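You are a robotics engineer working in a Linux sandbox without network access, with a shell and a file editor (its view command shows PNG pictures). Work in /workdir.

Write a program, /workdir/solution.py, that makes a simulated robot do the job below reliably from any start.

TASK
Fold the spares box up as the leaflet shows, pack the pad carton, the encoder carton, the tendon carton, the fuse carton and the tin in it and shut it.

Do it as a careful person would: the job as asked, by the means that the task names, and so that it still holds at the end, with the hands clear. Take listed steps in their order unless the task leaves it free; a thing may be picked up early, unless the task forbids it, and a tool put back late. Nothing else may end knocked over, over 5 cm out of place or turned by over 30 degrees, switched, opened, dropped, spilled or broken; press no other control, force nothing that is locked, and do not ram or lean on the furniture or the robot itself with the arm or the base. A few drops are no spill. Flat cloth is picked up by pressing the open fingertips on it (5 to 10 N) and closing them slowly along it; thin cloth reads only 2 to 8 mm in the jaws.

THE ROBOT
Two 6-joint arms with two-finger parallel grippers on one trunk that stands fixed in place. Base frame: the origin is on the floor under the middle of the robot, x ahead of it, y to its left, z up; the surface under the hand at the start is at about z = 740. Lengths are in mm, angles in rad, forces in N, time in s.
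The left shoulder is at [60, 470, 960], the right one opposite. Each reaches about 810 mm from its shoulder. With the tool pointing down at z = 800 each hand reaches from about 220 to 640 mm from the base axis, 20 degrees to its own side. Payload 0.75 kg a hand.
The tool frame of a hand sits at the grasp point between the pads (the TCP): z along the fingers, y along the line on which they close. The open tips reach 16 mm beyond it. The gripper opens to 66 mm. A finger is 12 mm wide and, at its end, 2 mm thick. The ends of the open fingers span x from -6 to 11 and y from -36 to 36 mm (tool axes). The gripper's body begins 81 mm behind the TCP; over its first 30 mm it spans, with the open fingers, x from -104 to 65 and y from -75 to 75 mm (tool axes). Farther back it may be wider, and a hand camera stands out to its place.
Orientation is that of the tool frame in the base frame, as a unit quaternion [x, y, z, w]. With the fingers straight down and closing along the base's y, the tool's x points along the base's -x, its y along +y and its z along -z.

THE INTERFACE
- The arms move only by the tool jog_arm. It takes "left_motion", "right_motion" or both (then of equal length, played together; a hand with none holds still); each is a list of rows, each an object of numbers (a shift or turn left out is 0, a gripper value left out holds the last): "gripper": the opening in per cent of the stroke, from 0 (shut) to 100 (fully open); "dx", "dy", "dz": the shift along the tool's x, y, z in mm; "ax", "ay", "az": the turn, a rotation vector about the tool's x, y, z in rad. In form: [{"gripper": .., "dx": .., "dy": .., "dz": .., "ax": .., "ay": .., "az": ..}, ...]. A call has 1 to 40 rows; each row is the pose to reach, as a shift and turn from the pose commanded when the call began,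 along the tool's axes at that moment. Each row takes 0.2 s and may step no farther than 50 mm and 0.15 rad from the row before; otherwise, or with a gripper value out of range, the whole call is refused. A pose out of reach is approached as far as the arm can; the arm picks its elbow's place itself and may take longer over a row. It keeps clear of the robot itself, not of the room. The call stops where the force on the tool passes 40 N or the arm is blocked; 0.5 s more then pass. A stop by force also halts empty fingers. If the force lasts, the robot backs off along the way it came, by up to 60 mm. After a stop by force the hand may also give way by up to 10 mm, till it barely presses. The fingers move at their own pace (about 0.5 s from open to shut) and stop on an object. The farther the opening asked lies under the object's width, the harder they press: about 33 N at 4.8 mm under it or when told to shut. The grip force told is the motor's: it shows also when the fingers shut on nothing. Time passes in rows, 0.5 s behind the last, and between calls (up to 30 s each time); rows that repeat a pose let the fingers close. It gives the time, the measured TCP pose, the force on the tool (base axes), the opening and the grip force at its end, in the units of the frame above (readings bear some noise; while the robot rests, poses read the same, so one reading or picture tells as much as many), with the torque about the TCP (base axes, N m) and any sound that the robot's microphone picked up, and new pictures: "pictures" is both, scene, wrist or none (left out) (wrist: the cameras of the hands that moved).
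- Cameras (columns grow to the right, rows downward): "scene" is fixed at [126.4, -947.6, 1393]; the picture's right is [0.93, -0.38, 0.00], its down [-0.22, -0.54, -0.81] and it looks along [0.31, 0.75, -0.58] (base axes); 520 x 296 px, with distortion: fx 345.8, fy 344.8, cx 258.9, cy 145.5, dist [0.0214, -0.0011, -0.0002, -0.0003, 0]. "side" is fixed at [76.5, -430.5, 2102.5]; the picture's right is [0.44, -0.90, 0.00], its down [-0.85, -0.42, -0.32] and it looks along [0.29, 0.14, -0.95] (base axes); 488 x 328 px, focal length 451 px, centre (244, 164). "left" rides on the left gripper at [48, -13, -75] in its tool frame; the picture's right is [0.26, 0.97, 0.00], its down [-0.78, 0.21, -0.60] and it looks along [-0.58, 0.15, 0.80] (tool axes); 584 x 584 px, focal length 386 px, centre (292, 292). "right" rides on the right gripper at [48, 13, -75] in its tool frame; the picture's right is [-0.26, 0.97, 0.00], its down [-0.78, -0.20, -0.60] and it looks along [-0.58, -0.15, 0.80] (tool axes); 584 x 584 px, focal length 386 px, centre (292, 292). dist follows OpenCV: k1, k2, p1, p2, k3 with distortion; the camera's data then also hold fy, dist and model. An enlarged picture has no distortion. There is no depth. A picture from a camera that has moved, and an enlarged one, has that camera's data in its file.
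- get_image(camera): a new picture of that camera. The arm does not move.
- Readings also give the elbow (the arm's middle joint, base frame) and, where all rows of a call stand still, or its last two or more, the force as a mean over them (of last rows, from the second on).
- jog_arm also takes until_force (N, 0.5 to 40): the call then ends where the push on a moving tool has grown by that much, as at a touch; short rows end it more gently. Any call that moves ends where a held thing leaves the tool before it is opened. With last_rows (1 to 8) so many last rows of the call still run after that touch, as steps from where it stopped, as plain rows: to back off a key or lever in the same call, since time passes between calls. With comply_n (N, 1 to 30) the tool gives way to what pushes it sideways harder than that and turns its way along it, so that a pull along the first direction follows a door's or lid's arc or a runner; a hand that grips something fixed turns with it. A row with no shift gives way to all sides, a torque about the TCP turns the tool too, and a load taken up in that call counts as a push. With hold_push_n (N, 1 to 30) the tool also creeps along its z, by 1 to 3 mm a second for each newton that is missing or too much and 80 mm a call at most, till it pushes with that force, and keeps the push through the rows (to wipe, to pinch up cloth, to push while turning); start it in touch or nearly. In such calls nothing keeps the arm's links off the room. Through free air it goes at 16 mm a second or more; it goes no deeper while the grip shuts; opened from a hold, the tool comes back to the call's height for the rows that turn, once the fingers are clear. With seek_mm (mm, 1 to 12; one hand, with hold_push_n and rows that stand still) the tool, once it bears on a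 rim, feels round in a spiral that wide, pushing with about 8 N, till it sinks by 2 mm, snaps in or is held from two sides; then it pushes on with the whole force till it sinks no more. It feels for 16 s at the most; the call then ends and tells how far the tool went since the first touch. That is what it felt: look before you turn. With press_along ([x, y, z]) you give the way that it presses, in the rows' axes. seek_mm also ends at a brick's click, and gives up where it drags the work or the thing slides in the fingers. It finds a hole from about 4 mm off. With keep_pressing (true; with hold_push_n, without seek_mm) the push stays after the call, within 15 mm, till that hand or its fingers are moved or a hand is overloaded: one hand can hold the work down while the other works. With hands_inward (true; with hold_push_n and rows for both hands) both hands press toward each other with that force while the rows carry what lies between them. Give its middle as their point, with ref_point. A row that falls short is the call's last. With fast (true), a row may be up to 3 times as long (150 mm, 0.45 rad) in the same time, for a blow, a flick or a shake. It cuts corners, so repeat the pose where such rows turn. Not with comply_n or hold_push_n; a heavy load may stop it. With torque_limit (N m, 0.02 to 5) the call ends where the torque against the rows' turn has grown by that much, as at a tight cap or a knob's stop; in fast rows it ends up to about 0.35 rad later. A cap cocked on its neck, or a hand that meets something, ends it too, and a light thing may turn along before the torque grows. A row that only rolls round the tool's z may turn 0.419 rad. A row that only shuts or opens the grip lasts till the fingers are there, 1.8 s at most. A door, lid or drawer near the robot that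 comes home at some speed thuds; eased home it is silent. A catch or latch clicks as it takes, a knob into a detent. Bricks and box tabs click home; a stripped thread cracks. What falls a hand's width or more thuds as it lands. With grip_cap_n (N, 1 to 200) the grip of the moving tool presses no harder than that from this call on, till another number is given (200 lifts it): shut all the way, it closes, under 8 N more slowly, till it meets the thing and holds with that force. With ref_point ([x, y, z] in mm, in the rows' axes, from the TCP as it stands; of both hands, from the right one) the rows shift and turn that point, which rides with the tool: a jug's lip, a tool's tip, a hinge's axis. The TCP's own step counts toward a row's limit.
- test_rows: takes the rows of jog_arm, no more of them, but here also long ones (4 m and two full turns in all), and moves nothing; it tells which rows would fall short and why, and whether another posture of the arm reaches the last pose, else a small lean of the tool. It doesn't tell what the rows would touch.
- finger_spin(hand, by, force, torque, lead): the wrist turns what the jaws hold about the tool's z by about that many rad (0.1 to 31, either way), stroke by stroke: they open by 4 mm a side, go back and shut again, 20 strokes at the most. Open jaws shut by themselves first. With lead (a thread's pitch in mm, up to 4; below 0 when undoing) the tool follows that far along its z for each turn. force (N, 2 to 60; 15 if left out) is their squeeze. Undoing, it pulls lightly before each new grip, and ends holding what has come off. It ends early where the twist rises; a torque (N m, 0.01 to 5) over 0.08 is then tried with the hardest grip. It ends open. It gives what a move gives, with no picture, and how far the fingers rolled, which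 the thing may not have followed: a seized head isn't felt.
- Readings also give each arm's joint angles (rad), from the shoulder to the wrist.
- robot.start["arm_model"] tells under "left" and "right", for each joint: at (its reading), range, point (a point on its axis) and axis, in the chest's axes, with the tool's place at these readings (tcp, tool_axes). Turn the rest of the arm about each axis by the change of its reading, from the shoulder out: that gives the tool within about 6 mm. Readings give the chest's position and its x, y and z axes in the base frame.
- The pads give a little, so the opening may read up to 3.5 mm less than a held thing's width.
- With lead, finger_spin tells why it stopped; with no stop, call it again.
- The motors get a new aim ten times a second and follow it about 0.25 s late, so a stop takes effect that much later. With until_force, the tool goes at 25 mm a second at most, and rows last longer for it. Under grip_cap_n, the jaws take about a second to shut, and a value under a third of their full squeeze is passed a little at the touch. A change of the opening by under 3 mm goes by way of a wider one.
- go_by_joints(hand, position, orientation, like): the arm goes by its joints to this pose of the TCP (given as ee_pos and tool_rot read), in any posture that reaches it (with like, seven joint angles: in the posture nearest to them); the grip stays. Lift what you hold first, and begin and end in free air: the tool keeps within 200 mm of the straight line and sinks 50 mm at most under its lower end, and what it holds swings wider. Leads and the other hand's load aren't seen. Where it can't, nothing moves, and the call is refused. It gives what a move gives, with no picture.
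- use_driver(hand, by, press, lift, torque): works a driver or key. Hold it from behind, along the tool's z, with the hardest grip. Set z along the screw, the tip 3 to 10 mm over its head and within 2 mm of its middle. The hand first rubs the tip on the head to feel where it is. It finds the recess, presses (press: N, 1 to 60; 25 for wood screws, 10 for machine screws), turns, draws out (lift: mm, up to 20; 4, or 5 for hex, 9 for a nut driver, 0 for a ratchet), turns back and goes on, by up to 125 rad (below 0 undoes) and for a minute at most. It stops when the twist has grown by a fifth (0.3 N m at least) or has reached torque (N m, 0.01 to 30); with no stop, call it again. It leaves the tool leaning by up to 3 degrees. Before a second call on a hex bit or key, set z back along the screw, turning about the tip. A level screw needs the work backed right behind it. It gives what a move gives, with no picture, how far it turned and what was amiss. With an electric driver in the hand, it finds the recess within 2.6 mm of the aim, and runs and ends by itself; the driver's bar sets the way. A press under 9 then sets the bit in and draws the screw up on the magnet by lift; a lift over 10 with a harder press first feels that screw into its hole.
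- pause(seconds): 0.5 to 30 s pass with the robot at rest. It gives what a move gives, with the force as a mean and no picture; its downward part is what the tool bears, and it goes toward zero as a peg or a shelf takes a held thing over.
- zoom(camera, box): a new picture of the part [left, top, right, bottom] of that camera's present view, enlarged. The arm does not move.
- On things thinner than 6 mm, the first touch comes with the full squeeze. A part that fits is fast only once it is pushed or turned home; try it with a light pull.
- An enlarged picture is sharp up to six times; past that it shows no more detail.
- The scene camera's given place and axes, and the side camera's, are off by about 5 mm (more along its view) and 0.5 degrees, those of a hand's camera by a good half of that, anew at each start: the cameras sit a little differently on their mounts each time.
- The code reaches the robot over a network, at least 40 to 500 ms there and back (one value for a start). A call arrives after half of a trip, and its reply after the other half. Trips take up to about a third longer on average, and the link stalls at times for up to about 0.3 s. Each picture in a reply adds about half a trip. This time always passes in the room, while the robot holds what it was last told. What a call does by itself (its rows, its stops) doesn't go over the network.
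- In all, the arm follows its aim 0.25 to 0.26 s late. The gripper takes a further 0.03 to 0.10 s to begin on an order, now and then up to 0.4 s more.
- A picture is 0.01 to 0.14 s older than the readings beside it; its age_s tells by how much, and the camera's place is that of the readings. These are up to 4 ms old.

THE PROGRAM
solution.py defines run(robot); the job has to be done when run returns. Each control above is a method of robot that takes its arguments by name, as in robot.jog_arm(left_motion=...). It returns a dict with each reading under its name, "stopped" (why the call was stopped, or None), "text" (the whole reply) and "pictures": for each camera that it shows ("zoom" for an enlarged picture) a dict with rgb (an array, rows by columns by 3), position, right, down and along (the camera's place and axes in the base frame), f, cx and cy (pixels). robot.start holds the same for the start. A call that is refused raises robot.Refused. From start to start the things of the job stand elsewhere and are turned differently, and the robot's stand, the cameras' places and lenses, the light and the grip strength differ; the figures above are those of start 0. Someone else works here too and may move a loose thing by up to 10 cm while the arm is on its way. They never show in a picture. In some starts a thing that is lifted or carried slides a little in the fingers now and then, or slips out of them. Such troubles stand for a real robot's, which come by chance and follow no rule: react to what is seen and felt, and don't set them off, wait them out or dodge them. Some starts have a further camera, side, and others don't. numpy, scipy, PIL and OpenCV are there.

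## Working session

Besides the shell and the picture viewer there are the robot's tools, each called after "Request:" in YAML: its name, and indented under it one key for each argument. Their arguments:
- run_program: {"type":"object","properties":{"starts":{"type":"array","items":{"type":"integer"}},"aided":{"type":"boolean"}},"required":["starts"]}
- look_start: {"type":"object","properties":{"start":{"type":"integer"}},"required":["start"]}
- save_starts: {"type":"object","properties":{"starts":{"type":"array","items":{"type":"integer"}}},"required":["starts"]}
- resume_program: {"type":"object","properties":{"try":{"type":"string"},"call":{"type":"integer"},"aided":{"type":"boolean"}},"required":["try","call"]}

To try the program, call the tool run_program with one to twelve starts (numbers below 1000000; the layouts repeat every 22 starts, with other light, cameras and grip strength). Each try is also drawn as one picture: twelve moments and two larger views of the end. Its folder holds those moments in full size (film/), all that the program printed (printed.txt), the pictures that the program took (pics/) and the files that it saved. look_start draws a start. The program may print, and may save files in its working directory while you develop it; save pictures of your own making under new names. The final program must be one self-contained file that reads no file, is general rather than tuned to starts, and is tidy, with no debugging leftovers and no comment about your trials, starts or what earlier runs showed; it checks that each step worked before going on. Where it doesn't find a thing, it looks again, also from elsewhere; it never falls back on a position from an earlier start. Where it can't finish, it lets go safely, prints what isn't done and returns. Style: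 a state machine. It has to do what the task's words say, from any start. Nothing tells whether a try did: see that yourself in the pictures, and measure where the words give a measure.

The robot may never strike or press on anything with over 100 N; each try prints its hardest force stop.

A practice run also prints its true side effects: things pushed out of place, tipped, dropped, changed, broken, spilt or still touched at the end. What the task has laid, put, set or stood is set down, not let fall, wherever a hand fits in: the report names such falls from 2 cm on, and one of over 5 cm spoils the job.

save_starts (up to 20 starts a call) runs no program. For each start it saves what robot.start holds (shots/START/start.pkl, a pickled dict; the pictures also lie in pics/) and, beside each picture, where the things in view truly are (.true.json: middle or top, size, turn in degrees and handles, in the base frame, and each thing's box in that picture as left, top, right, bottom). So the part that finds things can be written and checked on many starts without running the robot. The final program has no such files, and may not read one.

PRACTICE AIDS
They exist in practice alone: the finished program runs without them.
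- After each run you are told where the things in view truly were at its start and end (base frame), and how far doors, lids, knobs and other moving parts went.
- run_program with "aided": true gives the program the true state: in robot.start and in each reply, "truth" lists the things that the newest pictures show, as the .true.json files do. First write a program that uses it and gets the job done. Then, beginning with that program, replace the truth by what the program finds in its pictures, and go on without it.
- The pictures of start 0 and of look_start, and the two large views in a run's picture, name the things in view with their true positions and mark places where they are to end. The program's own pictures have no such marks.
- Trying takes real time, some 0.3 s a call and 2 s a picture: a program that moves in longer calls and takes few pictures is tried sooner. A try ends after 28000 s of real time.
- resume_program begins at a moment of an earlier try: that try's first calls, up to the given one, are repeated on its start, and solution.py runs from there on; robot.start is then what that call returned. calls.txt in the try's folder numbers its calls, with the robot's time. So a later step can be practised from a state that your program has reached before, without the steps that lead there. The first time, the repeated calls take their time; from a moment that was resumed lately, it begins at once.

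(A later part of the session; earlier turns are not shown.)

```bash
cd /workdir; cat src/d_vision.py src/e_rig.py src/z_dev.py
```

```text
# ---------------------------------------------------------------- seeing

class View:
    """A picture with its camera. Card is told from the table by its redness, log(red / green)."""

    def __init__(self, picture, arm=None):
        self.picture, self.arm = picture, arm
        self.rgb = picture["rgb"]
        self.log = np.log(cv2.GaussianBlur(self.rgb.astype(np.float32), (0, 0), 0.8) + 4)
        self.red = self.log[..., 0] - self.log[..., 1]
        self.light = self.log.max(axis=2)
        axes = Rotation.from_matrix(np.column_stack([picture[k] for k in ("right", "down", "along")]))
        self.given = self.frame = pose(picture["position"], axes.as_matrix())
        if arm:
            self.motors = arm.motors.copy()
            self.mount = np.linalg.inv(arm.fk(arm.motors)) @ self.given

    @property
    def eye(self):
        return self.frame[:3, 3]

    def project(self, points):
        p = self.picture
        local = (points - self.eye) @ self.frame[:3, :3]
        xy = local[..., :2] / np.maximum(local[..., 2:], 1.0)
        if "dist" in p:
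            square = np.minimum((xy ** 2).sum(axis=-1, keepdims=True), 2.0)
            xy = xy * (1 + p["dist"][0] * square + p["dist"][1] * square ** 2)
        return xy * (p["f"], p.get("fy", p["f"])) + (p["cx"], p["cy"])

    def gradient(self, points, normals):
        """How far each point's image moves along its normal as the point moves in space."""
        at = self.project(points)
        return np.column_stack([((self.project(points + 0.1 * axis) - at) * normals).sum(axis=1) / 0.1
                                for axis in np.eye(3)])

    @staticmethod
    def sample(image, pixels, outside=np.nan):
        return map_coordinates(image, [pixels[..., 1] - 0.5, pixels[..., 0] - 0.5], order=1, cval=outside)

    def paint(self, polygons):
        """A mask of what the polygons cover."""
        mask = np.zeros(self.red.shape, np.uint8)
        for polygon in polygons:
            depth = (polygon - self.eye) @ self.frame[:3, 2] - 15
            kept = []
            for a, b, da, db in zip(polygon, np.roll(polygon, -1, axis=0), depth, np.roll(depth, -1)):
                kept += [a] * int(da > 0) + [a + (b - a) * da / (da - db + 1e-9)] * int(da * db < 0)
            if len(kept) > 2:
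                cv2.fillPoly(mask, [np.rint((self.project(np.array(kept)) - 0.5) * 8).astype(np.int32)], 1, shift=3)
        return mask

    def steps(self, pixels, normals, reach, card):
        """Along each normal, the offset (px) at which card gives way to what lies behind; nan if none."""
        offsets = np.arange(-reach - 4, reach + 4.01, 0.5)
        beside = normals[:, None, None, ::-1] * (-1, 1) * vec(-2, 0, 2)[:, None]
        grid = pixels[:, None, None] + normals[:, None, None] * offsets[:, None, None] + beside
        red = self.sample(self.red, grid).mean(axis=2)
        light = self.sample(self.light, grid, 0.0).min(axis=2)
        inner, outer = red[:, :-16], red[:, 16:]
        drop = red[:, 5:-11] - red[:, 11:-5]
        offsets = offsets[8:-8]
        fits = ((inner - outer > 0.04) & (inner - outer < 0.3) & (np.abs(inner - card) < 0.06)
                & (np.minimum(light[:, :-16], light[:, 16:]) > np.log(45)))
        score = np.where(fits, np.minimum(drop, 0.1 + 0.1 * drop), 0) * np.exp(-0.25 * (offsets / reach) ** 2)
        rows, best = np.arange(len(pixels)), np.clip(np.nan_to_num(score).argmax(axis=1), 1, len(offsets) - 2)
        before, peak, after = (drop[rows, best + k] for k in (-1, 0, 1))
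        fine = np.clip(0.25 * (before - after) / np.minimum(before - 2 * peak + after, -1e-6), -0.5, 0.5)
        return np.where(score[rows, best] > 0.022, offsets[best] + fine, np.nan)


def plan_view(view, image, step, height=TABLE):
    """The image as seen from above on a level plane, and the base-frame point of each cell."""
    x, y = np.meshgrid(np.arange(100, 800, step), np.arange(-750, 500, step), indexing="ij")
    points = np.dstack([x, y, np.full(x.shape, height)])
    ahead = (points - view.eye) @ view.frame[:3, 2] > 20
    return np.where(ahead, view.sample(image, view.project(points)), np.nan), points


def table_redness(view):
    """The table's redness: the lower one of the two common values on the table's plane."""
    red, points = plan_view(view, view.red, 8.0)
    light, _ = plan_view(view, view.light, 8.0)
    blue, _ = plan_view(view, view.log[..., 1] - view.log[..., 2], 8.0)
    usable = (points[..., 0] > 250) & (points[..., 0] < 620) & (points[..., 1] < 200) & (light > np.log(70))
    if usable.sum() < 50:
        return np.nan
    usable &= blue > np.percentile(blue[usable], 70) - 0.15
    return np.percentile(red[usable], 20)


def find_blank(views):
    """Searches the whole table for the flat blank: (x, y, yaw) and how well it matches, up to 1."""
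    step, evidence = 4.0, 0
    for view in views:
        red, points = plan_view(view, view.red - table_redness(view), step)
        lit = plan_view(view, view.light, step)[0] > np.log(60)
        evidence = evidence + lit * (1.0 * ((red > 0.055) & (red < 0.16)) - 1.0 * (red < 0.04))
    half = 95
    padded = cv2.copyMakeBorder(np.clip(evidence, -1, 1).astype(np.float32), *[half] * 4, cv2.BORDER_CONSTANT)
    best = (-1, None)
    for yaw in np.radians(np.arange(-180, 180, 3)):
        shape = np.zeros((2 * half + 1,) * 2, np.uint8)
        for panel in PANELS.values():
            cv2.fillPoly(shape, [np.rint(carry(turn(Z, yaw), panel[3])[:, 1::-1] / step + half).astype(np.int32)], 1)
        template = 2.0 * shape - cv2.dilate(shape, np.ones((15, 15), np.uint8))
        _, score, _, (j, i) = cv2.minMaxLoc(cv2.matchTemplate(padded, template.astype(np.float32), cv2.TM_CCORR))
        best = max(best, (score / np.abs(template).sum(), (*points[i, j, :2], yaw)), key=lambda b: b[0])
    return vec(*best[1]), best[0]


SHAKE = vec(0.25, 0.25, 0.25, 0.001, 0.001, 0.001)        # by how much a single picture's camera may be off


class World:
    """A Kalman filter on the box's place and creases, the joints' zeros and the cameras' mounts."""

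    PLACE = slice(0, 3)
    ANGLES = slice(3, 17)
    ZERO = {"left": slice(17, 23), "right": slice(23, 29)}
    MOUNT = {"left": slice(29, 35), "right": slice(35, 41), "scene": slice(41, 47)}
    SHAKE = slice(47, 53)       # the error of a camera's place in one single picture

    def __init__(self):
        self.x = np.zeros(53)
        self.cov = np.diag(np.r_[[20, 20, 0.1], [1e-4] * 14, [0.015, 0.005, 0.008, 0.05, 0.05, 0.07] * 2,
                                 [4, 4, 4, 0.005, 0.005, 0.005] * 2, [6, 6, 6, 0.008, 0.008, 0.008], [1] * 6] ** 2)

    @property
    def box(self):
        return pose((self.x[0], self.x[1], TABLE), rot(Z * self.x[2]))

    @property
    def angles(self):
        return dict(zip(CREASES, np.degrees(self.x[self.ANGLES])))

    def reset(self, index, values, spread):
        """Forgets what is known of some entries, and puts a guess in its place."""
        self.x[index] = values
        self.cov[index, :] = self.cov[:, index] = 0
        index = np.atleast_1d(np.arange(len(self.x))[index])
        self.cov[index, index] = np.square(spread)

    def expect(self, crease, degrees, spread):
        self.reset(3 + CREASES.index(crease), np.radians(degrees), np.radians(spread))

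    def loosen(self, distance):
        """Allows for the box having slid about that far."""
        self.reset(self.PLACE, self.x[self.PLACE], (distance, distance, distance / 150))

    def aim(self, view):
        """Sets the view's camera where the filter has it."""
        mount = self.x[self.MOUNT[view.arm.name if view.arm else "scene"]] + self.x[self.SHAKE]
        nominal = view.arm.fk(view.motors + self.x[self.ZERO[view.arm.name]]) @ view.mount if view.arm else view.given
        view.frame = nominal @ pose(mount[:3], rot(mount[3:]))

    def jacobian(self, view, points, normals, panels):
        """How each point's image moves along its normal with each entry of the filter."""
        grad = view.gradient(points, normals)
        out = np.zeros((len(points), len(self.x)))

        def about(axis, point):
            return np.cross(points - point, grad) @ axis

        out[:, :2], out[:, 2] = grad[:, :2], about(Z, self.box[:3, 3])
        frames = folded(self.angles, self.box)
        for i, crease in enumerate(CREASES):
            carried = np.isin(panels, [k for k, name in enumerate(PANELS) if crease in lineage(name)])
            _, point, way, _ = PANELS[crease]
            out[:, 3 + i] = carried * about(frames[crease][:3, :3] @ np.cross(way, Z), carry(frames[crease], point))
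        axes = view.frame[:3, :3]
        camera = -np.hstack([grad @ axes, np.cross(points - view.eye, grad) @ axes])
        out[:, self.MOUNT[view.arm.name if view.arm else "scene"]] = out[:, self.SHAKE] = camera
        if view.arm:
            _, axes, pivots = view.arm.chain(view.motors + self.x[self.ZERO[view.arm.name]])
            out[:, self.ZERO[view.arm.name]] = -np.column_stack([about(a, p) for a, p in zip(axes, pivots)])
        return out

    def outline(self, view):
        """Points of the box's silhouette: on the flat blank, their panels, their pixels and normals."""
        frames = folded(self.angles, self.box)
        mask = view.paint([carry(frames[name], panel[3] + Z * face * CARD / 2)
                           for name, panel in PANELS.items() for face in (-1, 1)])
        found = []
        for k, name in enumerate(PANELS):
            flat, outward = SAMPLES[name]
            axes, points = frames[name][:3, :3], carry(frames[name], flat)
            pixels = view.project(points)
            along = view.project(points + np.cross(outward, Z) @ axes.T) - pixels
            normals = unit(along[:, ::-1] * (-1, 1) + 1e-9)
            normals *= np.sign(((view.project(points + outward @ axes.T) - pixels) * normals).sum(axis=1))[:, None]
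            face = np.sign(((view.project(points + axes[:, 2]) - pixels) * normals).sum(axis=1))
            flat = flat + np.outer(face, Z) * CARD / 2
            pixels = view.project(carry(frames[name], flat))
            free = np.all([view.sample(mask, pixels + normals * gap, 1) == 0 for gap in (2.5, 4, 6)], axis=0)
            free &= (points - view.eye) @ view.frame[:3, 2] > 25
            found.append((flat[free], np.full(free.sum(), k), pixels[free], normals[free]))
        return *(np.concatenate(part) for part in zip(*found)), mask

    def placed(self, flat, panels):
        frames = np.array(list(folded(self.angles, self.box).values()))[panels]
        return np.einsum("nij,nj->ni", frames[:, :3, :3], flat) + frames[:, :3, 3]

    def observe(self, views):
        """Fits the filter to the silhouettes in the views; gives the share of lit edge points that match."""
        self.reset(self.SHAKE, 0, SHAKE)
        prior, information = self.x.copy(), np.linalg.inv(self.cov)
        reaches = []
        for view in views:
            self.aim(view)
            flat, panels, _, normals, _ = self.outline(view)
            jacobian = self.jacobian(view, self.placed(flat, panels), normals, panels)
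            spread = np.sqrt(((jacobian @ self.cov) * jacobian).sum(axis=1))
            reaches.append(min(2.5 * np.percentile(np.r_[spread, 1], 80), 50))
        for shrink in (1, 1, 0.7, 0.5, 0.35, 0.2, 0.1, 0.05, 0):
            matches, lit = [], 0
            for view, reach in zip(views, reaches):
                self.aim(view)
                reach = np.ceil(max(reach * shrink, 3))
                flat, panels, pixels, normals, mask = self.outline(view)
                card = view.red[(mask > 0) & (view.light > np.log(60))]
                if len(flat) and len(card):
                    offsets = view.steps(pixels, normals, reach, np.percentile(card, 60))
                    good = np.isfinite(offsets)
                    lit += np.all([view.sample(view.light, pixels + normals * k, 0.0) > np.log(60)
                                   for k in (-5, 5)], axis=0).sum()
                    matches.append((view, reach, flat[good], panels[good], normals[good],
                                    (pixels + normals * offsets[:, None])[good]))
            for narrowing in (3, 5, 8):
                total, pull, matched = information.copy(), information @ (self.x - prior), 0
                for view, reach, flat, panels, normals, seen in matches:
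                    self.aim(view)
                    points = self.placed(flat, panels)
                    miss = ((view.project(points) - seen) * normals).sum(axis=1)
                    jacobian = self.jacobian(view, points, normals, panels)
                    scale = max(0.6, reach / narrowing)
                    weight = 0.4 / (scale ** 2 + miss ** 2)
                    total += jacobian.T @ (jacobian * weight[:, None])
                    pull += jacobian.T @ (weight * miss)
                    matched += (np.abs(miss) < 1.5).sum()
                self.x -= np.linalg.solve(total, pull)
        self.cov = np.linalg.inv(total)
        for view in views:
            self.aim(view)
        return matched, lit


# ---------------------------------------------------------------- hands and eyes together

HULL = np.array([(0, 35, 0), (0, -35, 0), (0, 75, -97), (0, -75, -97), (-108, 25, -97), (-108, -25, -97),
                 (65, 35, -80), (65, -35, -80), (65, 0, -130), (-108, 0, -140)], float)   # the hand's corners


class Rig(Hands):
    """The hands, with their cameras and what these have told of the box."""

    def __init__(self, robot):
        super().__init__(robot)
        self.world = World()

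    def other(self, arm):
        return self.left if arm is self.right else self.right

    def view(self, arm=None):
        """A new picture from a hand's camera, or from the scene's."""
        camera = arm.name if arm else "scene"
        view = View(self.call("get_image", camera=camera)["pictures"][camera], arm)
        self.world.aim(view)
        return view

    def observe(self, views):
        result = self.world.observe(views)
        for arm in (self.left, self.right):
            zero = self.world.x[World.ZERO[arm.name]].copy()
            arm.goal, arm.zero = arm.goal + zero - arm.zero, zero
        return result

    def travel(self, goals, opening=None, **options):
        """Sweeps arms by their joints to {arm: joints}."""
        self.play({arm: [(step, arm.opening if opening is None else opening, np.zeros(6)) for step in arm.sweep(arm.goal, q)]
                   for arm, q in goals.items()}, **options)

    def rest(self, arm):
        """The joints at which an arm waits, high up on its own side."""
        side = np.sign(arm.shoulder[1])
        return arm.ik(hand_pose((330, 400 * side, 960), -Z, Y))

    def aloft(self, arm, q):
        """Whether the hand is well clear of the table's things, the leaflet and the other arm there."""
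        x, y, z = (carry(arm.fk(q), HULL) - Z * TABLE).T
        return bool(np.all((z > 60) & (z > -y - 380) & (x < 560 + z / 4) & (x > 170) & (x + z > 340)
                           & (y * np.sign(arm.shoulder[1]) > -230)))

    def calibrate(self, arm, count):
        """Looks at the flat blank from those places that tell most about the arm's zeros."""
        world, rng, choices = self.world, np.random.default_rng(0), []
        model = View(self.robot.start["pictures"][arm.name], Arm(self.robot.start, arm.name))
        model.arm = arm
        edges = carry(world.box, np.concatenate([samples[0] for samples in SAMPLES.values()]))
        for _ in range(4000):
            along = unit(vec(*rng.uniform(-1, 1, 2), -1))
            axes = hand_pose((0, 0, 0), along, rot(Z * rng.uniform(-np.pi, np.pi)) @ Y)
            camera = axes @ model.mount
            sight = camera[:3, :3] @ unit(vec(0, -0.25, 1))
            q = arm.ik(shifted(axes, rng.choice(edges) - sight * rng.uniform(170, 300) - camera[:3, 3]), 0.2)
            if q is None or sight[2] > -0.55 or abs(q[3]) > 1.2 or abs(q[5]) > 2.3 or not self.aloft(arm, q):
                continue
            model.motors = q - arm.zero
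            world.aim(model)
            flat, panels, pixels, normals, _ = world.outline(model)
            seen = pixels[:, 1] < model.picture["cy"]
            jacobian = world.jacobian(model, world.placed(flat, panels), normals, panels)[seen]
            choices.append((q, jacobian.T @ np.linalg.solve(
                4 * np.eye(seen.sum()) + (jacobian[:, World.SHAKE] * SHAKE ** 2) @ jacobian[:, World.SHAKE].T,
                jacobian)))
            if len(choices) == 70:
                break
        kept = slice(0, World.SHAKE.start)
        known, chosen = np.linalg.inv(world.cov[kept, kept]), []
        while choices and len(chosen) < count:
            q, gain = choices.pop(np.argmax([np.linalg.slogdet(known + gain[kept, kept])[1] for _, gain in choices]))
            known += gain[kept, kept]
            chosen.append(q)
        while chosen:
            q = chosen.pop(np.argmin([np.abs((q - arm.goal) / JOINT_STEP).max() for q in chosen]))
            self.fly(arm, q)
            self.observe([self.view(arm)])

    def fly(self, arm, q, opening=None):
        """Sweeps to the joints q, lifting the hand on the way where it would come too low."""
        for lift in (0, 40, 80, 120):
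            path = arm.sweep(arm.goal, q)
            path = [step - np.sin(np.pi * (i + 1) / len(path)) * vec(0, lift / 400, 0, 0, 0, 0)
                    for i, step in enumerate(path)]
            if all(self.aloft(arm, step) for step in path[1:-1]):
                break
        self.play({arm: [(step, arm.opening if opening is None else opening, np.zeros(6)) for step in path]})


# ---------------------------------------------------------------- DEV ONLY
import pickle, base64, zlib, traceback, time as _time
np.set_printoptions(suppress=True, linewidth=200, precision=1)

def say(*a):
    with open('say.txt', 'a') as f: print(*a, file=f)

class Spy:
    def __init__(s, robot, n0=0):
        s._r = robot; s.start = robot.start; s.Refused = robot.Refused; s.n = n0; s.log = []; s.truth = {}; s.rig = None
        s.note(robot.start)
    def note(s, r):
        s.fresh = {t['name'].replace('spares box ', ''): t for t in r.get('truth') or []}
        s.truth.update(s.fresh)
    def __getattr__(s, name):
        f = getattr(s._r, name)
        def g(**kw):
            r = f(**kw); s.n += 1; s.note(r)
            st = {a.name: dict(goal=a.goal.copy(), zero=a.zero.copy(), told=a.told, drive=a.drive.copy(), bias=a.bias.copy()) for a in (s.rig.left, s.rig.right)} if s.rig else None
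            s.log.append((s.n, name, {k: (len(v) if k.endswith('motion') else v) for k, v in kw.items()}, r, st, s.rig.world.x.copy() if s.rig else None))
            if r.get('stopped'): say('  STOP', s.n, r['stopped'])
            return r
        return g

def freeze(rig):
    import copy
    d = {k: v for k, v in rig.__dict__.items() if k not in ('robot', 'reply', 'left', 'right', 'world')}
    return copy.deepcopy(dict(n=rig.robot.n, own=d, left=rig.left.__dict__, right=rig.right.__dict__, world=rig.world.__dict__, start=rig.robot.start0))

def snap(rig, label):
    pickle.dump(freeze(rig), open(f'snap_{rig.robot.n:03d}_{label}.pkl', 'wb')); say(f'== snap {rig.robot.n} {label} t={rig.reply.get("time_s")}')

def make(robot, cls):
    st = pickle.loads(zlib.decompress(base64.b64decode(SNAP))) if SNAP else None
    spy = Spy(robot, st['n'] if st else 0)
    if st:
        now = spy.start; spy.start = st['start']
    spy.start0 = {k: v for k, v in spy.start.items() if k not in ('truth', 'text')}
    spy.start0['pictures'] = {k: dict(p, rgb=np.zeros_like(p['rgb'])) for k, p in spy.start['pictures'].items()}
    rig = cls(spy); spy.rig = rig
    if st:
        rig.__dict__.update(st['own']); rig.left.__dict__.update(st['left']); rig.right.__dict__.update(st['right']); rig.world.__dict__.update(st['world'])
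        rig.reply = now; w = rig.world
        if len(w.x) == 52:
            w.x = np.insert(w.x, 16, 0); w.cov = np.insert(np.insert(w.cov, 16, 0, 0), 16, 0, 1); w.cov[16, 16] = 1e-6
            w.reset(17, np.radians(-1.7), np.radians(0.08)); z = w.x[17:23].copy(); rig.left.goal = rig.left.goal + z - rig.left.zero; rig.left.zero = z
        for a in (rig.left, rig.right): a.read(now)
    return rig

def truebox(rig):
    b = rig.robot.truth['spares box']; return vec(b['centre'][0], b['centre'][1], wrap(np.radians(b['yaw'] + 180)))

def angles(rig, look=True):
    if look: rig.call('get_image', camera='scene')
    f = rig.robot.fresh; b = f.get('spares box', {})
    return ' '.join(f"{k}={t['now']}" for k, t in f.items() if 'now' in t and abs(t['now']) > 0.5) + f" | box {b.get('centre')} {b.get('yaw')} tilt {b.get('tilt')}"

def where(rig, arm):
    B = np.linalg.inv(rig.world.box); p = B @ arm.pose; a = B @ arm.aimed
    return f"{rig.robot.n} {arm.name[0]} at {p[:3, 3]} aim {a[:3, 3]} rot {np.degrees(rotvec(p[:3, :3] @ a[:3, :3].T))} w={arm.width} F={rig.reply.get(arm.name + '_contact_force')}"

def run(robot):
    rig = make(robot, globals().get('Job', Rig))
    try: experiment(rig)
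    except Exception: say('\n'.join(l for l in traceback.format_exc().split('\n') if '~~' not in l and '^^' not in l)[-700:])
    finally:
        snap(rig, 'end')
        pickle.dump(rig.robot.log, open('log.pkl', 'wb'))

def finger(B, point, along, across, opening, side=1):
    """hand pose such that the finger on the `side` of `across` has its tip (inner edge) at point; box frame"""
    h = hand_pose(vec(*point), along, across)
    return B @ shifted(h, -h[:3, 1] * side * opening / 2)

def pick(arm, T, near=None):
    """T or T rolled by 180"""
    c = [(t, arm.ik(t)) for t in (T, T @ turn(Z, np.pi))]
    c = [(t, q) for t, q in c if q is not None]
    return min(c, key=lambda c: abs(c[1][5]))[0]

def zoom(g, arm, point, k=4):
    """zoom of the hand camera about a base-frame point"""
    v = View(g.robot.start['pictures'][arm.name], None); a0 = Arm(g.robot.start, arm.name)
    m = g.world.x[World.MOUNT[arm.name]]
    v.frame = arm.pose @ np.linalg.inv(a0.pose) @ v.given @ pose(m[:3], rot(m[3:]))
    h = 292 / k; x, y = np.clip(v.project(point), h, 584 - h)
    g.call('zoom', camera=arm.name, box=[float(x - h), float(y - h), float(x + h), float(y + h)])


def tell(g, arm, tag=''):
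    B = np.linalg.inv(g.world.box); p = B @ arm.pose; a = B @ arm.aimed; r = g.reply
    say(f"{g.robot.n} {tag} at {p[:3, 3]} d {(p - a)[:3, 3]} r {np.degrees(rotvec(p[:3, :3] @ a[:3, :3].T))} w={arm.width} g={r.get(arm.name + '_grasp_force')} F={np.linalg.norm(r.get(arm.name + '_contact_force', 0)):.0f} |", angles(g, False))
```

```bash
cd /workdir; cat ex/lib1.py ex/p13.py ex/p14_rimpress.py ex/p15.py; cat b build.py tools/say.py tools/ov.py tools/mos.py
```

```text
def begin(g):
    st=g.robot.start; L,R,w=g.left,g.right,g.world
    vs=[View(st['pictures']['scene']),View(st['pictures']['right'],R),View(st['pictures']['left'],L)]
    w.x[:3],sc=find_blank(vs)
    for v in vs: g.observe([v])
    g.travel({L:g.rest(L)}); g.calibrate(R,7); g.fly(R,g.rest(R)); g.calibrate(L,6); g.fly(L,g.rest(L))
    say((w.x[:3]-truebox(g))*[1,1,57],np.degrees(L.zero),np.degrees(R.zero)); snap(g,'cal')

def look(g,arm,tag=''):
    s=where(g,arm); v=g.view(arm); say(tag,s,'\n     ',angles(g,False)); return v

def crease(g,name,station):
    """frame on the table under the crease: y = way out, z up"""
    _,point,way,_=PANELS[name]; along=np.cross(way,Z)
    return g.world.box@pose(point*(1,1,0)+np.abs(along)*station,np.column_stack([along,way,Z]))

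def hand(C,y,z,lean,roll,finger=0.0):
    """lean>0: body leans inward (-y); finger: the point given is this far inward of the middle"""
    h=hand_pose((0,y,z),vec(0,sind(lean),-cosd(lean)),Y)
    return C@shifted(h,h[:3,1]*finger)@turn(Z,roll)


TN={('side',1):'left side',('side',-1):'right side','inner':'inner wall','rim':'wall top','front':'front wall','back':'back wall','lid':'lid','flap':'lid flap',('wing',1):'left lid wing',('wing',-1):'right lid wing',
    ('ear',1,1):'left front ear',('ear',-1,1):'right front ear',('ear',1,-1):'left back ear',('ear',-1,-1):'right back ear'}
def now(g,name): return g.robot.truth.get(TN[name],{}).get('now',0)
def sync(g):
    """dev: take the creases from truth"""
    for n in CREASES: g.world.expect(n,now(g,n),0.3)

def pinch(g,arm,name,W,station,roll,phi,top,a=11,F=15,cap=12,final=None,bias=2,hold=0):
    C=crease(g,name,station); w=g.world
    def S(t,o,cmd=None,f=F,z=0,b=0):
        return (hand(C,-a,2.5+z+2*max(0,sind(t)),t,roll,o/2),o if cmd is None else cmd,-Z*f-C[:3,1]*b,carry(C,(0,-a,2.5)))
    reach=a+W*cosd(phi)+0.087*W*sind(phi); op=min(66,reach+4); t0=-3.2 if phi<4 else 0
    g.fly(arm,arm.solve(S(0,op,z=75)[0]),op); w.loosen(3); sync(g); g.observe([g.view(arm)]); C=crease(g,name,station)
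    g.move(arm,[S(t0,op,z=10)[0]]); g.settle(arm,1.5,2)
    g.follow(arm,[S(t0,op,z=z,f=f) for z,f in ((6,0),(3,0),(1,0),(0,F/3),(0,F*2/3))])
    g.follow(arm,[S(t0,o,op-9) for o in (op-2,op-4,op-4)],grip_cap_n=cap); tell(g,arm,'shut')
    e=arm.width; a=e/2-(np.linalg.inv(C)@arm.pose)[1,3]; h=max(0,W*sind(phi)-2)
    def width(t):
        f=np.linspace(0,150,151); E=np.c_[a+W*cosd(f),W*sind(f)]; ww=np.sqrt(np.maximum((E**2).sum(1)-h*h,1)); th=np.degrees(np.arctan2(E[:,1],E[:,0])-np.arctan2(h,ww))
        return np.interp(t,th,ww)
    ts=np.r_[t0+np.cumsum([0.5,0.5,0.7,1,1.5,2]),np.arange(t0+9,top,3.),top]
    low=width(top)-width(0)+e-6
    for part in np.array_split(ts,2):
        g.follow(arm,[S(t,width(t)-width(0)+e,low,f=F*np.interp(t,[5,30],[1,0.4]),b=bias) for t in part]); tell(g,arm,'%.0f'%part[-1])
    if final is not None:
        g.follow(arm,[S(top,o) for o in np.r_[np.arange(arm.width-4,final+3,-4),final,final]]); tell(g,arm,'final')
    if hold: g.call('pause',seconds=hold); tell(g,arm,'held')
    o=arm.width; o2=min(66,o+(8 if phi<20 else 25))
    g.follow(arm,[S(top,o,o+4,f=F/3),S(top,o,o+4,f=F/6,z=1),S(top,o+4,o+4,f=0,z=3),S(top,o2,z=8,f=0),S(top*0.8,o2,z=20,f=0)])
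    g.move(arm,[S(top/2,66,z=55)[0],S(0,66,z=75)[0]],opening=66,grip_cap_n=200); tell(g,arm,'up')
    return now(g,name)

def stand(g,arm,name,W,station,roll,phi,top,hold=0):
    """grasp a partly raised panel, letting it stand up in the jaws, and fold it over to top"""
    w=g.world; C=crease(g,name,station); h=W*sind(phi)-2; edge=W*cosd(phi)+1.25*sind(phi)
    over=lambda z: hand(C,edge+6,z,0,roll,-33)
    g.fly(arm,arm.solve(over(80)),66); w.loosen(3); sync(g); g.observe([g.view(arm)]); C=crease(g,name,station)
    g.move(arm,[over(14)]); g.move(arm,[over(4)],speed=30)
    steps=[]
    for f in np.r_[phi,phi,np.arange(phi+2,50,4),55,62,70,80,90]:
        o=h/np.tan(np.radians(min(f,89.9)))+2.5/sind(f)-0.087*h*(f<80); zt=W*sind(f)-h+2.5; yb=W*cosd(f)+1.25
        steps.append((hand(C,yb,zt,0,roll,-max(o,2.5)/2),o if f<80 else 0))
    k=len(steps)//2
    g.follow(arm,steps[:k],grip_cap_n=200); g.follow(arm,steps[k:]+steps[-1:]); tell(g,arm,'raised')
    r=W-h; H=lambda f,z=0: hand(C,r*cosd(f),1.25+r*sind(f)+z,f-90,roll)
    for t in np.linspace(90,top,3)[1:]:
        g.move(arm,[H(f) for f in np.linspace(t-(top-90)/2,t,5)],free=False,spin=0.35)
    for k in range(int(np.ceil(hold/30))): g.call('pause',seconds=min(hold,30))
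    tell(g,arm,'held')
    g.move(arm,[H(f) for f in np.linspace(top,85,8)],free=False,spin=0.5)
    g.grip(arm,55); g.move(arm,[shifted(H(90),Z*55)]); tell(g,arm,'free')
    return now(g,name)

def relook(g,arm,d=8):
    g.world.loosen(d); v=g.view(arm); sync(g); m=g.observe([v]); say('   look',m,(g.world.x[:3]-truebox(g))*[1,1,57])

def shift(g,arm,name,roll,target,station=0):
    w=g.world; C=crease(g,name,station); phi=now(g,name); y=45*cosd(phi)
    g.fly(arm,arm.solve(hand(C,y,85,0,roll)),50); relook(g,arm); C=crease(g,name,station)
    g.move(arm,[hand(C,y,14,0,roll)],speed=70); g.follow(arm,[(hand(C,y*k,14,0,roll),o) for k,o in ((1,30),(.7,15),(.3,0),(0,0),(0,0))]); tell(g,arm,'got')
    w.x[:3]=target; C=crease(g,name,station); g.move(arm,[hand(C,0,15,0,roll)],speed=60,spin=0.2); g.settle(arm,2,2); tell(g,arm,'moved')
    g.grip(arm,55); g.move(arm,[hand(C,0,85,0,roll)]); relook(g,arm)

def ear(g,arm,s,e,top,r=36,z=22):
    w=g.world; name=('ear',s,e); phi=now(g,('side',s))
    def H(f,z,out=0,roll=0,pitch=0):
        T=hand_pose((81.4*s+out*s,(83.2+r)*e,z),vec(0,-e*sind(pitch),-cosd(pitch)),X)@turn(Z,roll)
        return w.box@turn(Z,np.radians(f)*s*e,vec(81.4*s,83.2*e,0))@T
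    best=None
    for pitch in (0,-12,-20):
        for roll in (0,np.pi):
            qs=[arm.ik(H(f,z,0,roll,pitch)) for f in np.linspace(0,top,8)]+[arm.ik(H(0,85,8,roll,pitch))]
            if all(q is not None for q in qs) and np.abs(np.diff(np.array(qs[:8])[:,5])).max()<1:
                c=np.abs(np.array(qs)[:,5]).max()+abs(pitch)
                if best is None or c<best[0]: best=(c,roll,pitch)
    _,roll,pitch=best; out=40*cosd(phi); K=lambda f,z,o=0: H(f,z,o,roll,pitch)
    g.fly(arm,arm.solve(K(0,85,out)),45); relook(g,arm)
    g.move(arm,[K(0,z,out)],speed=70); g.follow(arm,[(K(0,z,out*k),o) for k,o in ((1,30),(.7,15),(.3,0),(0,0),(0,0))]); tell(g,arm,f'got {roll:.0f} {pitch}')
    for a,b in ((0,top/2),(top/2,top)):
        g.move(arm,[K(f,z) for f in np.linspace(a,b,8)],speed=50,spin=0.6,free=False); tell(g,arm,'%.0f'%b)
    g.call('pause',seconds=3); g.move(arm,[K(f,z) for f in np.linspace(top,0.6*top,5)],speed=50,spin=0.6,free=False)
    g.grip(arm,25); g.move(arm,[K(0.6*top,90)]); tell(g,arm,'free')

def wall(g,arm,n,W,station,roll,a=11,top=135):
    phi=now(g,n)
    for k in range(4):
        if phi>18: break
        phi=pinch(g,arm,n,W,station,roll,phi,44,a=a,F=15 if phi<4 else 11,cap=12 if phi<4 else 10,hold=3)
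    return stand(g,arm,n,W,station,roll,phi,top,hold=3)

def over(g,arm,name,W,station,roll,phi,top,a=None,r=24,F=6,hold=3):
    """one finger pins the parent, the other pushes the raised panel over"""
    w=g.world; C=crease(g,name,station); a=a or W-5
    def S(t,o,f=F,z=0,b=0):
        return (hand(C,-a,2.5+z+2*max(0,sind(t)),t,roll,o/2),o,-Z*(f+b),carry(C,(0,-a+o*cosd(t)*b/(f+b+1e-6),2.5)))
    def state(f,t):
        d=vec(cosd(f),sind(f)); n=vec(sind(f),-cosd(f)); root=vec(a,-1.25-2*sind(t))+1.25*n; c=vec(cosd(t),sind(t)); up=vec(-sind(t),cosd(t))
        edge=root+W*d; k=-(root@up)/(d@up) if d@up>0.05 else W
        return max(edge@c-0.087*max(0,edge@up),(root+np.clip(k,0,W)*d)@c)
    def tilt(f):
        p=vec(a+r*cosd(f)+1.25*sind(f),-2+r*sind(f)-1.25*cosd(f)); return np.degrees(np.arctan2(p[1],p[0]))
    t0=max([t for t in np.arange(0,tilt(100),1.) if state(phi,t)<60]+[0]); 
    g.fly(arm,arm.solve(S(t0,66,z=80)[0]),66); relook(g,arm,3); C=crease(g,name,station)
    g.move(arm,[S(t0,66,z=55)[0],S(t0,66,z=10)[0]],speed=70)
    g.follow(arm,[S(t0,66,z=z,f=f) for z,f in ((6,0),(3,0),(1,0),(0,F/2),(0,F))]); tell(g,arm,'down t0=%.0f need %.0f'%(t0,state(phi,t0)))
    fs=np.linspace(phi,top,14); ts=[t0+(tilt(f)-t0)*min(1,i/9) for i,f in enumerate(fs)]
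    steps=[S(t0,62.5)]+[S(t,state(f,t),b=max(0,-cosd(f))*5) for f,t in zip(fs,ts)]
    g.follow(arm,steps[:8]); tell(g,arm,'%.0f'%fs[6]); g.follow(arm,steps[8:]+steps[-1:]*int(hold*5)); tell(g,arm,'%.0f t=%.0f o=%.0f'%(top,ts[-1],steps[-1][1]))
    g.follow(arm,[S(t,state(f,t)+1) for f,t in zip(fs[::-2],ts[::-2])]+[S(t0,66)]+[S(t0,66,z=z,f=f) for z,f in ((0,F/2),(1,0),(4,0),(8,0))]); g.move(arm,[S(t0,66,z=80)[0]]); tell(g,arm,'up')
    return now(g,name)

def lean_pose(B,point,toward,lean,roll=0):
    """fingers leaning `lean` degrees with the body toward `toward`; roll 0: camera below"""
    along=-Z*cosd(lean)-toward*sind(lean)
    return B@hand_pose(vec(*point),along,np.cross(along,toward*cosd(lean)-Z*sind(lean)))@turn(Z,roll)

def hold(g,arm,point,toward,lean,roll=0,F=11,opening=0):
    T=lean_pose(g.world.box,(*point,2.5+5*sind(lean)),toward,lean,roll); p=T[:3,3]
    g.fly(arm,arm.solve(shifted(T,Z*85)),opening); g.move(arm,[shifted(T,Z*10)],speed=90)
    g.follow(arm,[(shifted(T,Z*z),opening,-Z*f,p) for z,f in ((6,0),(3,0),(1,0),(0,F/3),(0,F*2/3),(0,F))]); tell(g,arm,'hold')

def unhold(g,arm):
    T=arm.pose; g.follow(arm,[(shifted(T,Z*z),arm.opening,-Z*f,T[:3,3]) for z,f in ((0,5),(1,0),(4,0))]); g.move(arm,[shifted(T,Z*85)])

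def sweep(g,arm,s,e,roll,top=145,lean=20,rho=42,z=27):
    w=g.world
    def S(al,z=z):
        u=81.4-rho*sind(al)-1.25*max(0,-cosd(al)); v=83.2+rho*cosd(al)+6; o=min(66,np.interp(al,[90,125],[103,83])-u) if al>90 else 66
        return lean_pose(w.box,(s*(u+o/2),e*v,z),e*Y,lean,roll),o
    g.fly(arm,arm.solve(S(-45,85)[0]),66); relook(g,arm,3)
    g.move(arm,[S(-45)[0]],speed=90)
    g.follow(arm,[S(al) for al in np.linspace(-45,90,14)]); tell(g,arm,'90')
    g.follow(arm,[S(al) for al in np.linspace(95,top,9)]+[S(top)]*15); tell(g,arm,'top')
    g.follow(arm,[S(al) for al in np.linspace(top,65,8)]); g.move(arm,[S(65,90)[0]]); tell(g,arm,'up')

def relook(g,arm,d=8):
    v=g.view(arm); g.world.x[:3]=truebox(g)+(3.5,1,0); g.world.loosen(2); sync(g); m=g.observe([v]); say('   look',int(m[0]),int(m[1]),(g.world.x[:3]-truebox(g))*[1,1,57])

def on(g,name,angles,G): return folded(angles,g.world.box)[name]@G
def grip_on(name,r,station,roll,pitch=0):
    _,point,way,_=PANELS[name]
    return hand_pose(point+way*r+np.abs(np.cross(way,Z))*station,-way,-Z)@turn(Y,np.radians(pitch))@turn(Z,roll)

def grab(g,arm,name,W,station,roll,phi,lean=25):
    w=g.world; C=crease(g,name,station); h=min(24,(W*sind(phi)+0.25)/cosd(lean))
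    def width(f): al=90-lean-f; return h*np.tan(np.radians(al))+2.5*cosd(al)
    def B(f,o,out=0,z=0):
        y,zz=vec(W*cosd(f),1.25+W*sind(f))-h*vec(sind(lean),cosd(lean))+1.25*vec(cosd(lean),-sind(lean))
        return hand(C,y+out,zz+z,-lean,roll,-o/2)
    o0=min(66,width(phi)+20); out=h*sind(lean)+6
    g.fly(arm,arm.solve(B(phi,o0,out,75)),o0); relook(g,arm); C=crease(g,name,station)
    g.move(arm,[B(phi,o0,out,14)]); g.move(arm,[B(phi,o0,out,3),B(phi,o0,2,2)],speed=30); tell(g,arm,'under')
    os=np.linspace(o0,width(phi),4)[1:]
    g.follow(arm,[(B(phi,o,0,-0.5),o) for o in os]+[(B(phi,os[-1],0,-0.5),0)]*2,grip_cap_n=10); tell(g,arm,'pinched')
    g.follow(arm,[(B(f,width(f)),0) for f in np.r_[np.linspace(phi,90-lean,10)[1:],[90-lean]*3]],grip_cap_n=200); tell(g,arm,'raised')
    if not 1<arm.width<5: raise Trouble('missed')
    return grip_on(name,W-h,station,roll)

def ear(g,arm,s,e,top,pitch,roll,r=44,z=32):
    w=g.world; phi=now(g,('side',s))
    def K(f,z,out=0):
        T=hand_pose((81.4*s+out*s,(83.2+r)*e,z),vec(0,e*sind(pitch),-cosd(pitch)),X)@turn(Z,roll)
        return w.box@turn(Z,np.radians(f)*s*e,vec(81.4*s,83.2*e,0))@T
    out=42*cosd(phi)
    g.fly(arm,arm.solve(K(0,85,out)),45); relook(g,arm)
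    g.move(arm,[K(0,z,out)],speed=70); g.follow(arm,[(K(0,z,out*k),o) for k,o in ((1,30),(.7,15),(.3,0),(0,0),(0,0))]); tell(g,arm,f'got')
    for a,b in ((0,top/2),(top/2,top)):
        g.move(arm,[K(f,z+0.5) for f in np.linspace(a,b,8)],speed=50,spin=0.6,free=False); tell(g,arm,'%.0f'%b)
    g.call('pause',seconds=3); g.move(arm,[K(f,z) for f in np.linspace(top,0.6*top,5)],speed=50,spin=0.6,free=False)
    g.grip(arm,25); g.move(arm,[K(0.6*top,90)]); tell(g,arm,'free')

def devmove(g,arm,name,to):
    t=g.robot.truth[name]; d=rot(Z*np.radians(t['yaw']))@Y; p=vec(*t['centre'][:2],TABLE+5)+(3,1,0)
    T=pick(arm,hand_pose(p,-Z,d)); g.fly(arm,arm.solve(shifted(T,Z*70)),66); g.move(arm,[T]); g.grip(arm,0); tell(g,arm,'item')
    U=T.copy(); U[:2,3]=to; g.move(arm,[shifted(T,Z*50),shifted(U,Z*50),shifted(U,Z*1)]); g.grip(arm,66); g.move(arm,[shifted(U,Z*80)])


def rollover(g,L,R,roll=0,f1=80,zb=22,stage=0):
    follow=lambda a,st,**k: g.follow(a,st,loose=True,**k)
    w=g.world; C=crease(g,'front',0)
    def A(f1,psi,r=38,F=0,most=46):
        f2=np.interp(f1+psi,[225,270],[8,75]); f3=psi-f2
        a=carry(folded({'front':f1,'rim':f2,'inner':f3})['inner'],(0,144.4+r,0))[1:]-(86.6,0)
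        b=vec(1.25+(zb-1.25)/np.tan(np.radians(f1)),zb); d=b-a
        lean=np.clip(np.degrees(np.arctan2(-d[1],d[0])),0,most); o=min(66,d@vec(cosd(lean),-sind(lean))) if lean>0 else d[0]
        if lean==most: o=min(66,(a[1]-zb)/sind(most))
        T=hand(C,a[0],a[1],-lean,roll,o/2)
        return T,o,-Z*F,T[:3,3]
    p1,psi=now(g,'front'),now(g,'inner')+now(g,'rim')
    if stage<1:
        T=A(p1-14,psi,r=36)[0]; g.move(L,[shifted(T,C[:3,1]*25+Z*25),T],opening=66); tell(g,L,'outside')
        follow(L,[A(f,psi,r=36) for f in np.linspace(p1-8,f1,8)]); tell(g,L,'f1')
        follow(L,[A(f1,p) for p in np.linspace(psi+5,80,8)]); tell(g,L,'psi=80')
        follow(L,[A(f1,p) for p in np.linspace(85,105,5)]); tell(g,L,'psi=105')
    follow(L,[A(f1,p) for p in np.linspace(118,130,3)]); tell(g,L,'psi=130'); g.view(L)
    snap(g,'psi130')
    unhold(g,R); g.fly(R,g.rest(R)); tell(g,L,'alone')
    follow(L,[A(f,p,F=2) for f,p in zip(np.linspace(f1,85,5),np.linspace(134,150,5))]); tell(g,L,'psi=150')
    follow(L,[A(f,p,F=3) for f,p in zip(np.linspace(86,88,5),np.linspace(153,165,5))]); tell(g,L,'psi=165'); g.view(L)
    follow(L,[A(f,p,F=4) for f,p in zip(np.linspace(88,90,5),np.linspace(168,180,5))]); tell(g,L,'psi=180'); say(heard(g))
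    T=hand(C,-3.4,14,0,roll); follow(L,[(T,o,-Z*4,T[:3,3]) for o in (6,4,4,4)]); tell(g,L,'shut'); say(heard(g)); g.view(L)
    snap(g,'squeezed')
    g.grip(L,40); g.move(L,[shifted(T,Z*70)]); tell(g,L,'free'); g.view(L)

def heard(g): return [l for l in g.reply['text'].split('\n') if not l.startswith(('left','right','chest','time'))]

def fold(g,arm,name,W,station,roll,phi,top,lean=25,F=0):
    G=grab(g,arm,name,W,station,roll,phi,lean); C=crease(g,name,station)
    r=(G[:3,3]-PANELS[name][1])@PANELS[name][2]
    def S(f,t,o,cmd=None,F=0,z=0):
        T=hand(C,r*cosd(f)+1.25*sind(f),1.25+r*sind(f)-1.25*cosd(f)+z,t,roll,-o/2); return T,o if cmd is None else cmd,-Z*F,T[:3,3]
    g.follow(arm,[S(f,f-90,2.5,0) for f in np.linspace(90-lean,132,14)[1:]]); tell(g,arm,'132')
    g.follow(arm,[S(f,t,o) for f,t,o in zip((133,134,135,136,137,138,139),(41,36,29,22,15,8,0),(8,12,16,20,25,30,34))],loose=True); tell(g,arm,'upright')
    g.follow(arm,[S(f,0,34,F=F*k) for f,k in zip(np.linspace(141,top,6),np.linspace(0,1,6))]+[S(top,0,34,F=F)]*14,loose=True); tell(g,arm,'top')
    g.follow(arm,[S(f,0,34) for f in np.linspace(top,top*0.58,8)],loose=True); g.move(arm,[S(top*0.58,0,34,z=55)[0]]); tell(g,arm,'up')
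    return now(g,name)
def experiment(g):
    L,R,w=g.left,g.right,g.world
    g.call('get_image',camera='right')
    G=grab(g,L,'inner',49.1,0,0,15)
    g.move(L,[on(g,'inner',{'inner':f},G) for f in np.linspace(60,45,3)],free=False,spin=0.4)
    T=L.aimed; g.follow(L,[(T,0,-Z*f,carry(w.box,(0,144,0))) for f in (2,4)]); tell(g,L,'holding'); snap(g,'held')
    ear(g,R,1,-1,150,5,np.pi); ear(g,R,-1,-1,150,5,0)
    ear(g,R,1,1,150,12,0); snap(g,'ears')
    hold(g,R,(0,-38),-Y,16,np.pi,F=8); snap(g,'anchored')
    g.move(L,[on(g,'inner',{'inner':f},G) for f in np.linspace(50,80,4)],free=False,spin=0.4)
    for part in ((0.05,0.1,0.2,0.3),(0.45,0.6,0.8,1)):
        g.move(L,[on(g,'inner',{'front':86*k,'inner':80-75*k},G) for k in part],free=False,speed=30,spin=0.3); tell(g,L,'lift')
    g.call('pause',seconds=2); g.grip(L,40); T=L.aimed; g.move(L,[shifted(T,Z*35+w.box[:3,1]*35)]); g.view(L); tell(g,L,'released'); snap(g,'lifted')
    g.move(L,[hand(w.box,190,130,-40,0)])
    rollover(g,L,R)
def experiment(g):
    L,R,w=g.left,g.right,g.world
    w.x[:3]=truebox(g)+(3.5,1.5,0); C=crease(g,'front',0)
    follow=lambda st,**k: g.follow(L,st,loose=True,**k)
    def S(z,o,F=0,cmd=None,p=20): T=turn(w.box[:3,1],np.radians(p),carry(C,(0,0,z)))@hand(C,1.25-o/2,z,0,0); return T,o if cmd is None else cmd,-Z*F,T[:3,3]
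    T=lean_pose(w.box,(-58,84,57),-X,25,-np.pi/2); p=T[:3,3]
    g.fly(R,R.solve(shifted(T,Z*50+vec(-20,0,0))),0); g.move(R,[shifted(T,Z*15)],speed=60); g.settle(R,1.5,2); g.view(R)
    g.follow(R,[(shifted(T,Z*z),0,-Z*f,p) for z,f in ((8,0),(4,0),(2,0),(0,0),(0,2))]); tell(g,R,'touch'); say(heard(g))
    for F in (5,9,13):
        g.follow(R,[(shifted(T,-Z*3),0,-Z*F,p)]*3); tell(g,R,'press %d'%F); say(heard(g))
    g.view(R); snap(g,'pressed')
    follow([S(6,o) for o in (14,20,25,25)]); tell(g,L,'open')
    unhold(g,R); tell(g,R,'off'); follow([S(6,o) for o in (30,40,50,50)]); tell(g,L,'open'); g.view(L)
def experiment(g):
    L,R,w=g.left,g.right,g.world
    for s,roll,lean in ((-1,0,15),(1,np.pi,12)):
        n=('wing',s); T=hand(crease(g,n,-235),20,80,0,roll); g.fly(R,R.solve(T)); relook(g,R)
        phi=pinch(g,R,n,43.8,-235,roll,0,27,a=11,F=13,hold=2)
        fold(g,R,n,43.8,-235,roll,phi,155,lean); snap(g,'wing')
    T=pick(R,hand(crease(g,'flap',0),20,80,0,0)); roll=0 if np.allclose(T,hand(crease(g,'flap',0),20,80,0,0)) else np.pi; say(roll)
    g.fly(R,R.solve(T)); relook(g,R); pinch(g,R,'flap',43,0,roll,0,27,a=11,F=13,hold=2); snap(g,'flaplip')
#!/bin/bash
# ./b ex/p.py [run call]
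cd /workdir; cat ex/lib1.py $1 > /tmp/ex.py
if [ -n "$2" ]; then ./build.py /tmp/ex.py $(ls runs/$2*/snap_$(printf %03d $3)_*.pkl | head -1); else ./build.py /tmp/ex.py; fi
#!/usr/bin/env python3
"""build.py [experiment.py [snapshot.pkl]] -> solution.py"""
import sys,glob,base64,zlib
s=''.join(open(f).read().rstrip('\n')+'\n\n\n' for f in sorted(glob.glob('/workdir/src/[a-y]_*.py')))
if len(sys.argv)>1:
    s+=open('/workdir/src/z_dev.py').read()+open(sys.argv[1]).read()
    s+='\nSNAP = '+(repr(base64.b64encode(zlib.compress(open(sys.argv[2],'rb').read()))) if len(sys.argv)>2 else 'None')+'\n'
open('/workdir/solution.py','w').write(s.rstrip('\n')+'\n'); compile(s,'s','exec'); print(len(s.splitlines()),'lines')
import sys,glob,re
t=open(glob.glob(f'/workdir/runs/{sys.argv[1]}*'+(sys.argv[2] if len(sys.argv)>2 else ''))[0]+'/say.txt').read()
for a,b in (('left front ear','e++'),('right front ear','e-+'),('left back ear','e+-'),('right back ear','e--'),('left side','s+'),('right side','s-'),('inner wall','f3'),('wall top','f2'),('front wall','f1'),('back wall','bk'),('lid flap','flap'),('left lid wing','w+'),('right lid wing','w-'),('.0, ',','),('.0]',']'),(' tilt 0','')): t=t.replace(a,b)
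print('\n'.join(re.sub(r' +',' ',l)[:230] for l in t.split('\n')))
# ov.py RUN call [call...] : overlay of the model (state after the look) on pictures
import sys,pickle,glob
src=''.join(open(f).read()+'\n' for f in sorted(glob.glob('/workdir/src/[a-e]_*.py'))); exec(src)
run=glob.glob(f'/workdir/runs/{sys.argv[1]}*')[0]; log=pickle.load(open(run+'/log.pkl','rb')); st=pickle.load(open(sorted(glob.glob(run+'/snap_*'))[-1],'rb'))
arms={k:Arm(st['start'],k) for k in ('left','right')}; want=[int(a) for a in sys.argv[2:]]; ims=[]
for i,(n,name,kw,r,S,x) in enumerate(log):
    for k,a in arms.items():
        if k+'_ee_pos' in r: a.read(r)
    if name=='get_image' and not want: print(n,kw['camera'],end='; ')
    if n in want:
        c=kw['camera']; v=View(r['pictures'][c],arms.get(c)); w=World(); w.x=log[min(i+1,len(log)-1)][5].copy(); w.x[47:]=0; w.aim(v)
        im=np.ascontiguousarray(v.rgb[...,::-1]); flat,panels,px,nr,mask=w.outline(v)
        for p in px: cv2.circle(im,tuple(np.clip(p,-9,999).astype(int)),1,(0,255,0),-1)
        cv2.putText(im,f'{n} {c}',(3,14),0,0.5,(0,255,255),1); ims.append(cv2.resize(im,(500,500*im.shape[0]//im.shape[1]),interpolation=cv2.INTER_AREA))
if ims:
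    H=max(i.shape[0] for i in ims); ims=[np.pad(i,((0,H-i.shape[0]),(0,0),(0,0))) for i in ims]; c=min(3,len(ims))
    while len(ims)%c: ims.append(ims[0]*0)
    cv2.imwrite('/workdir/out/a.png',np.vstack([np.hstack(ims[i:i+c]) for i in range(0,len(ims),c)]))
import sys,glob,cv2,numpy as np
# mos.py run pattern [cols] [width] [first] [last] [crop x0 y0 x1 y1]
run=glob.glob(f'/workdir/runs/{sys.argv[1]}*')[0]; fs=sorted(glob.glob(f'{run}/{sys.argv[2]}'))
a=[int(x) for x in sys.argv[3:]]+[None]*9; cols=a[0] or 3; W=a[1] or 450; fs=fs[a[2]:a[3]]
ims=[]
for f in fs:
    im=cv2.imread(f)
    if a[4] is not None: im=im[a[5]:a[7],a[4]:a[6]]
    im=cv2.resize(im,(W,int(W*im.shape[0]/im.shape[1])),interpolation=cv2.INTER_AREA if im.shape[1]>W else cv2.INTER_CUBIC); cv2.putText(im,f.split('/')[-1][:-4],(3,14),0,0.45,(0,255,255),1); ims.append(im)
H=max(i.shape[0] for i in ims); ims=[np.pad(i,((0,H-i.shape[0]),(0,0),(0,0))) for i in ims]
while len(ims)%cols: ims.append(ims[0]*0)
cv2.imwrite('/workdir/out/a.png',np.vstack([np.hstack(ims[i:i+cols]) for i in range(0,len(ims),cols)]))
```

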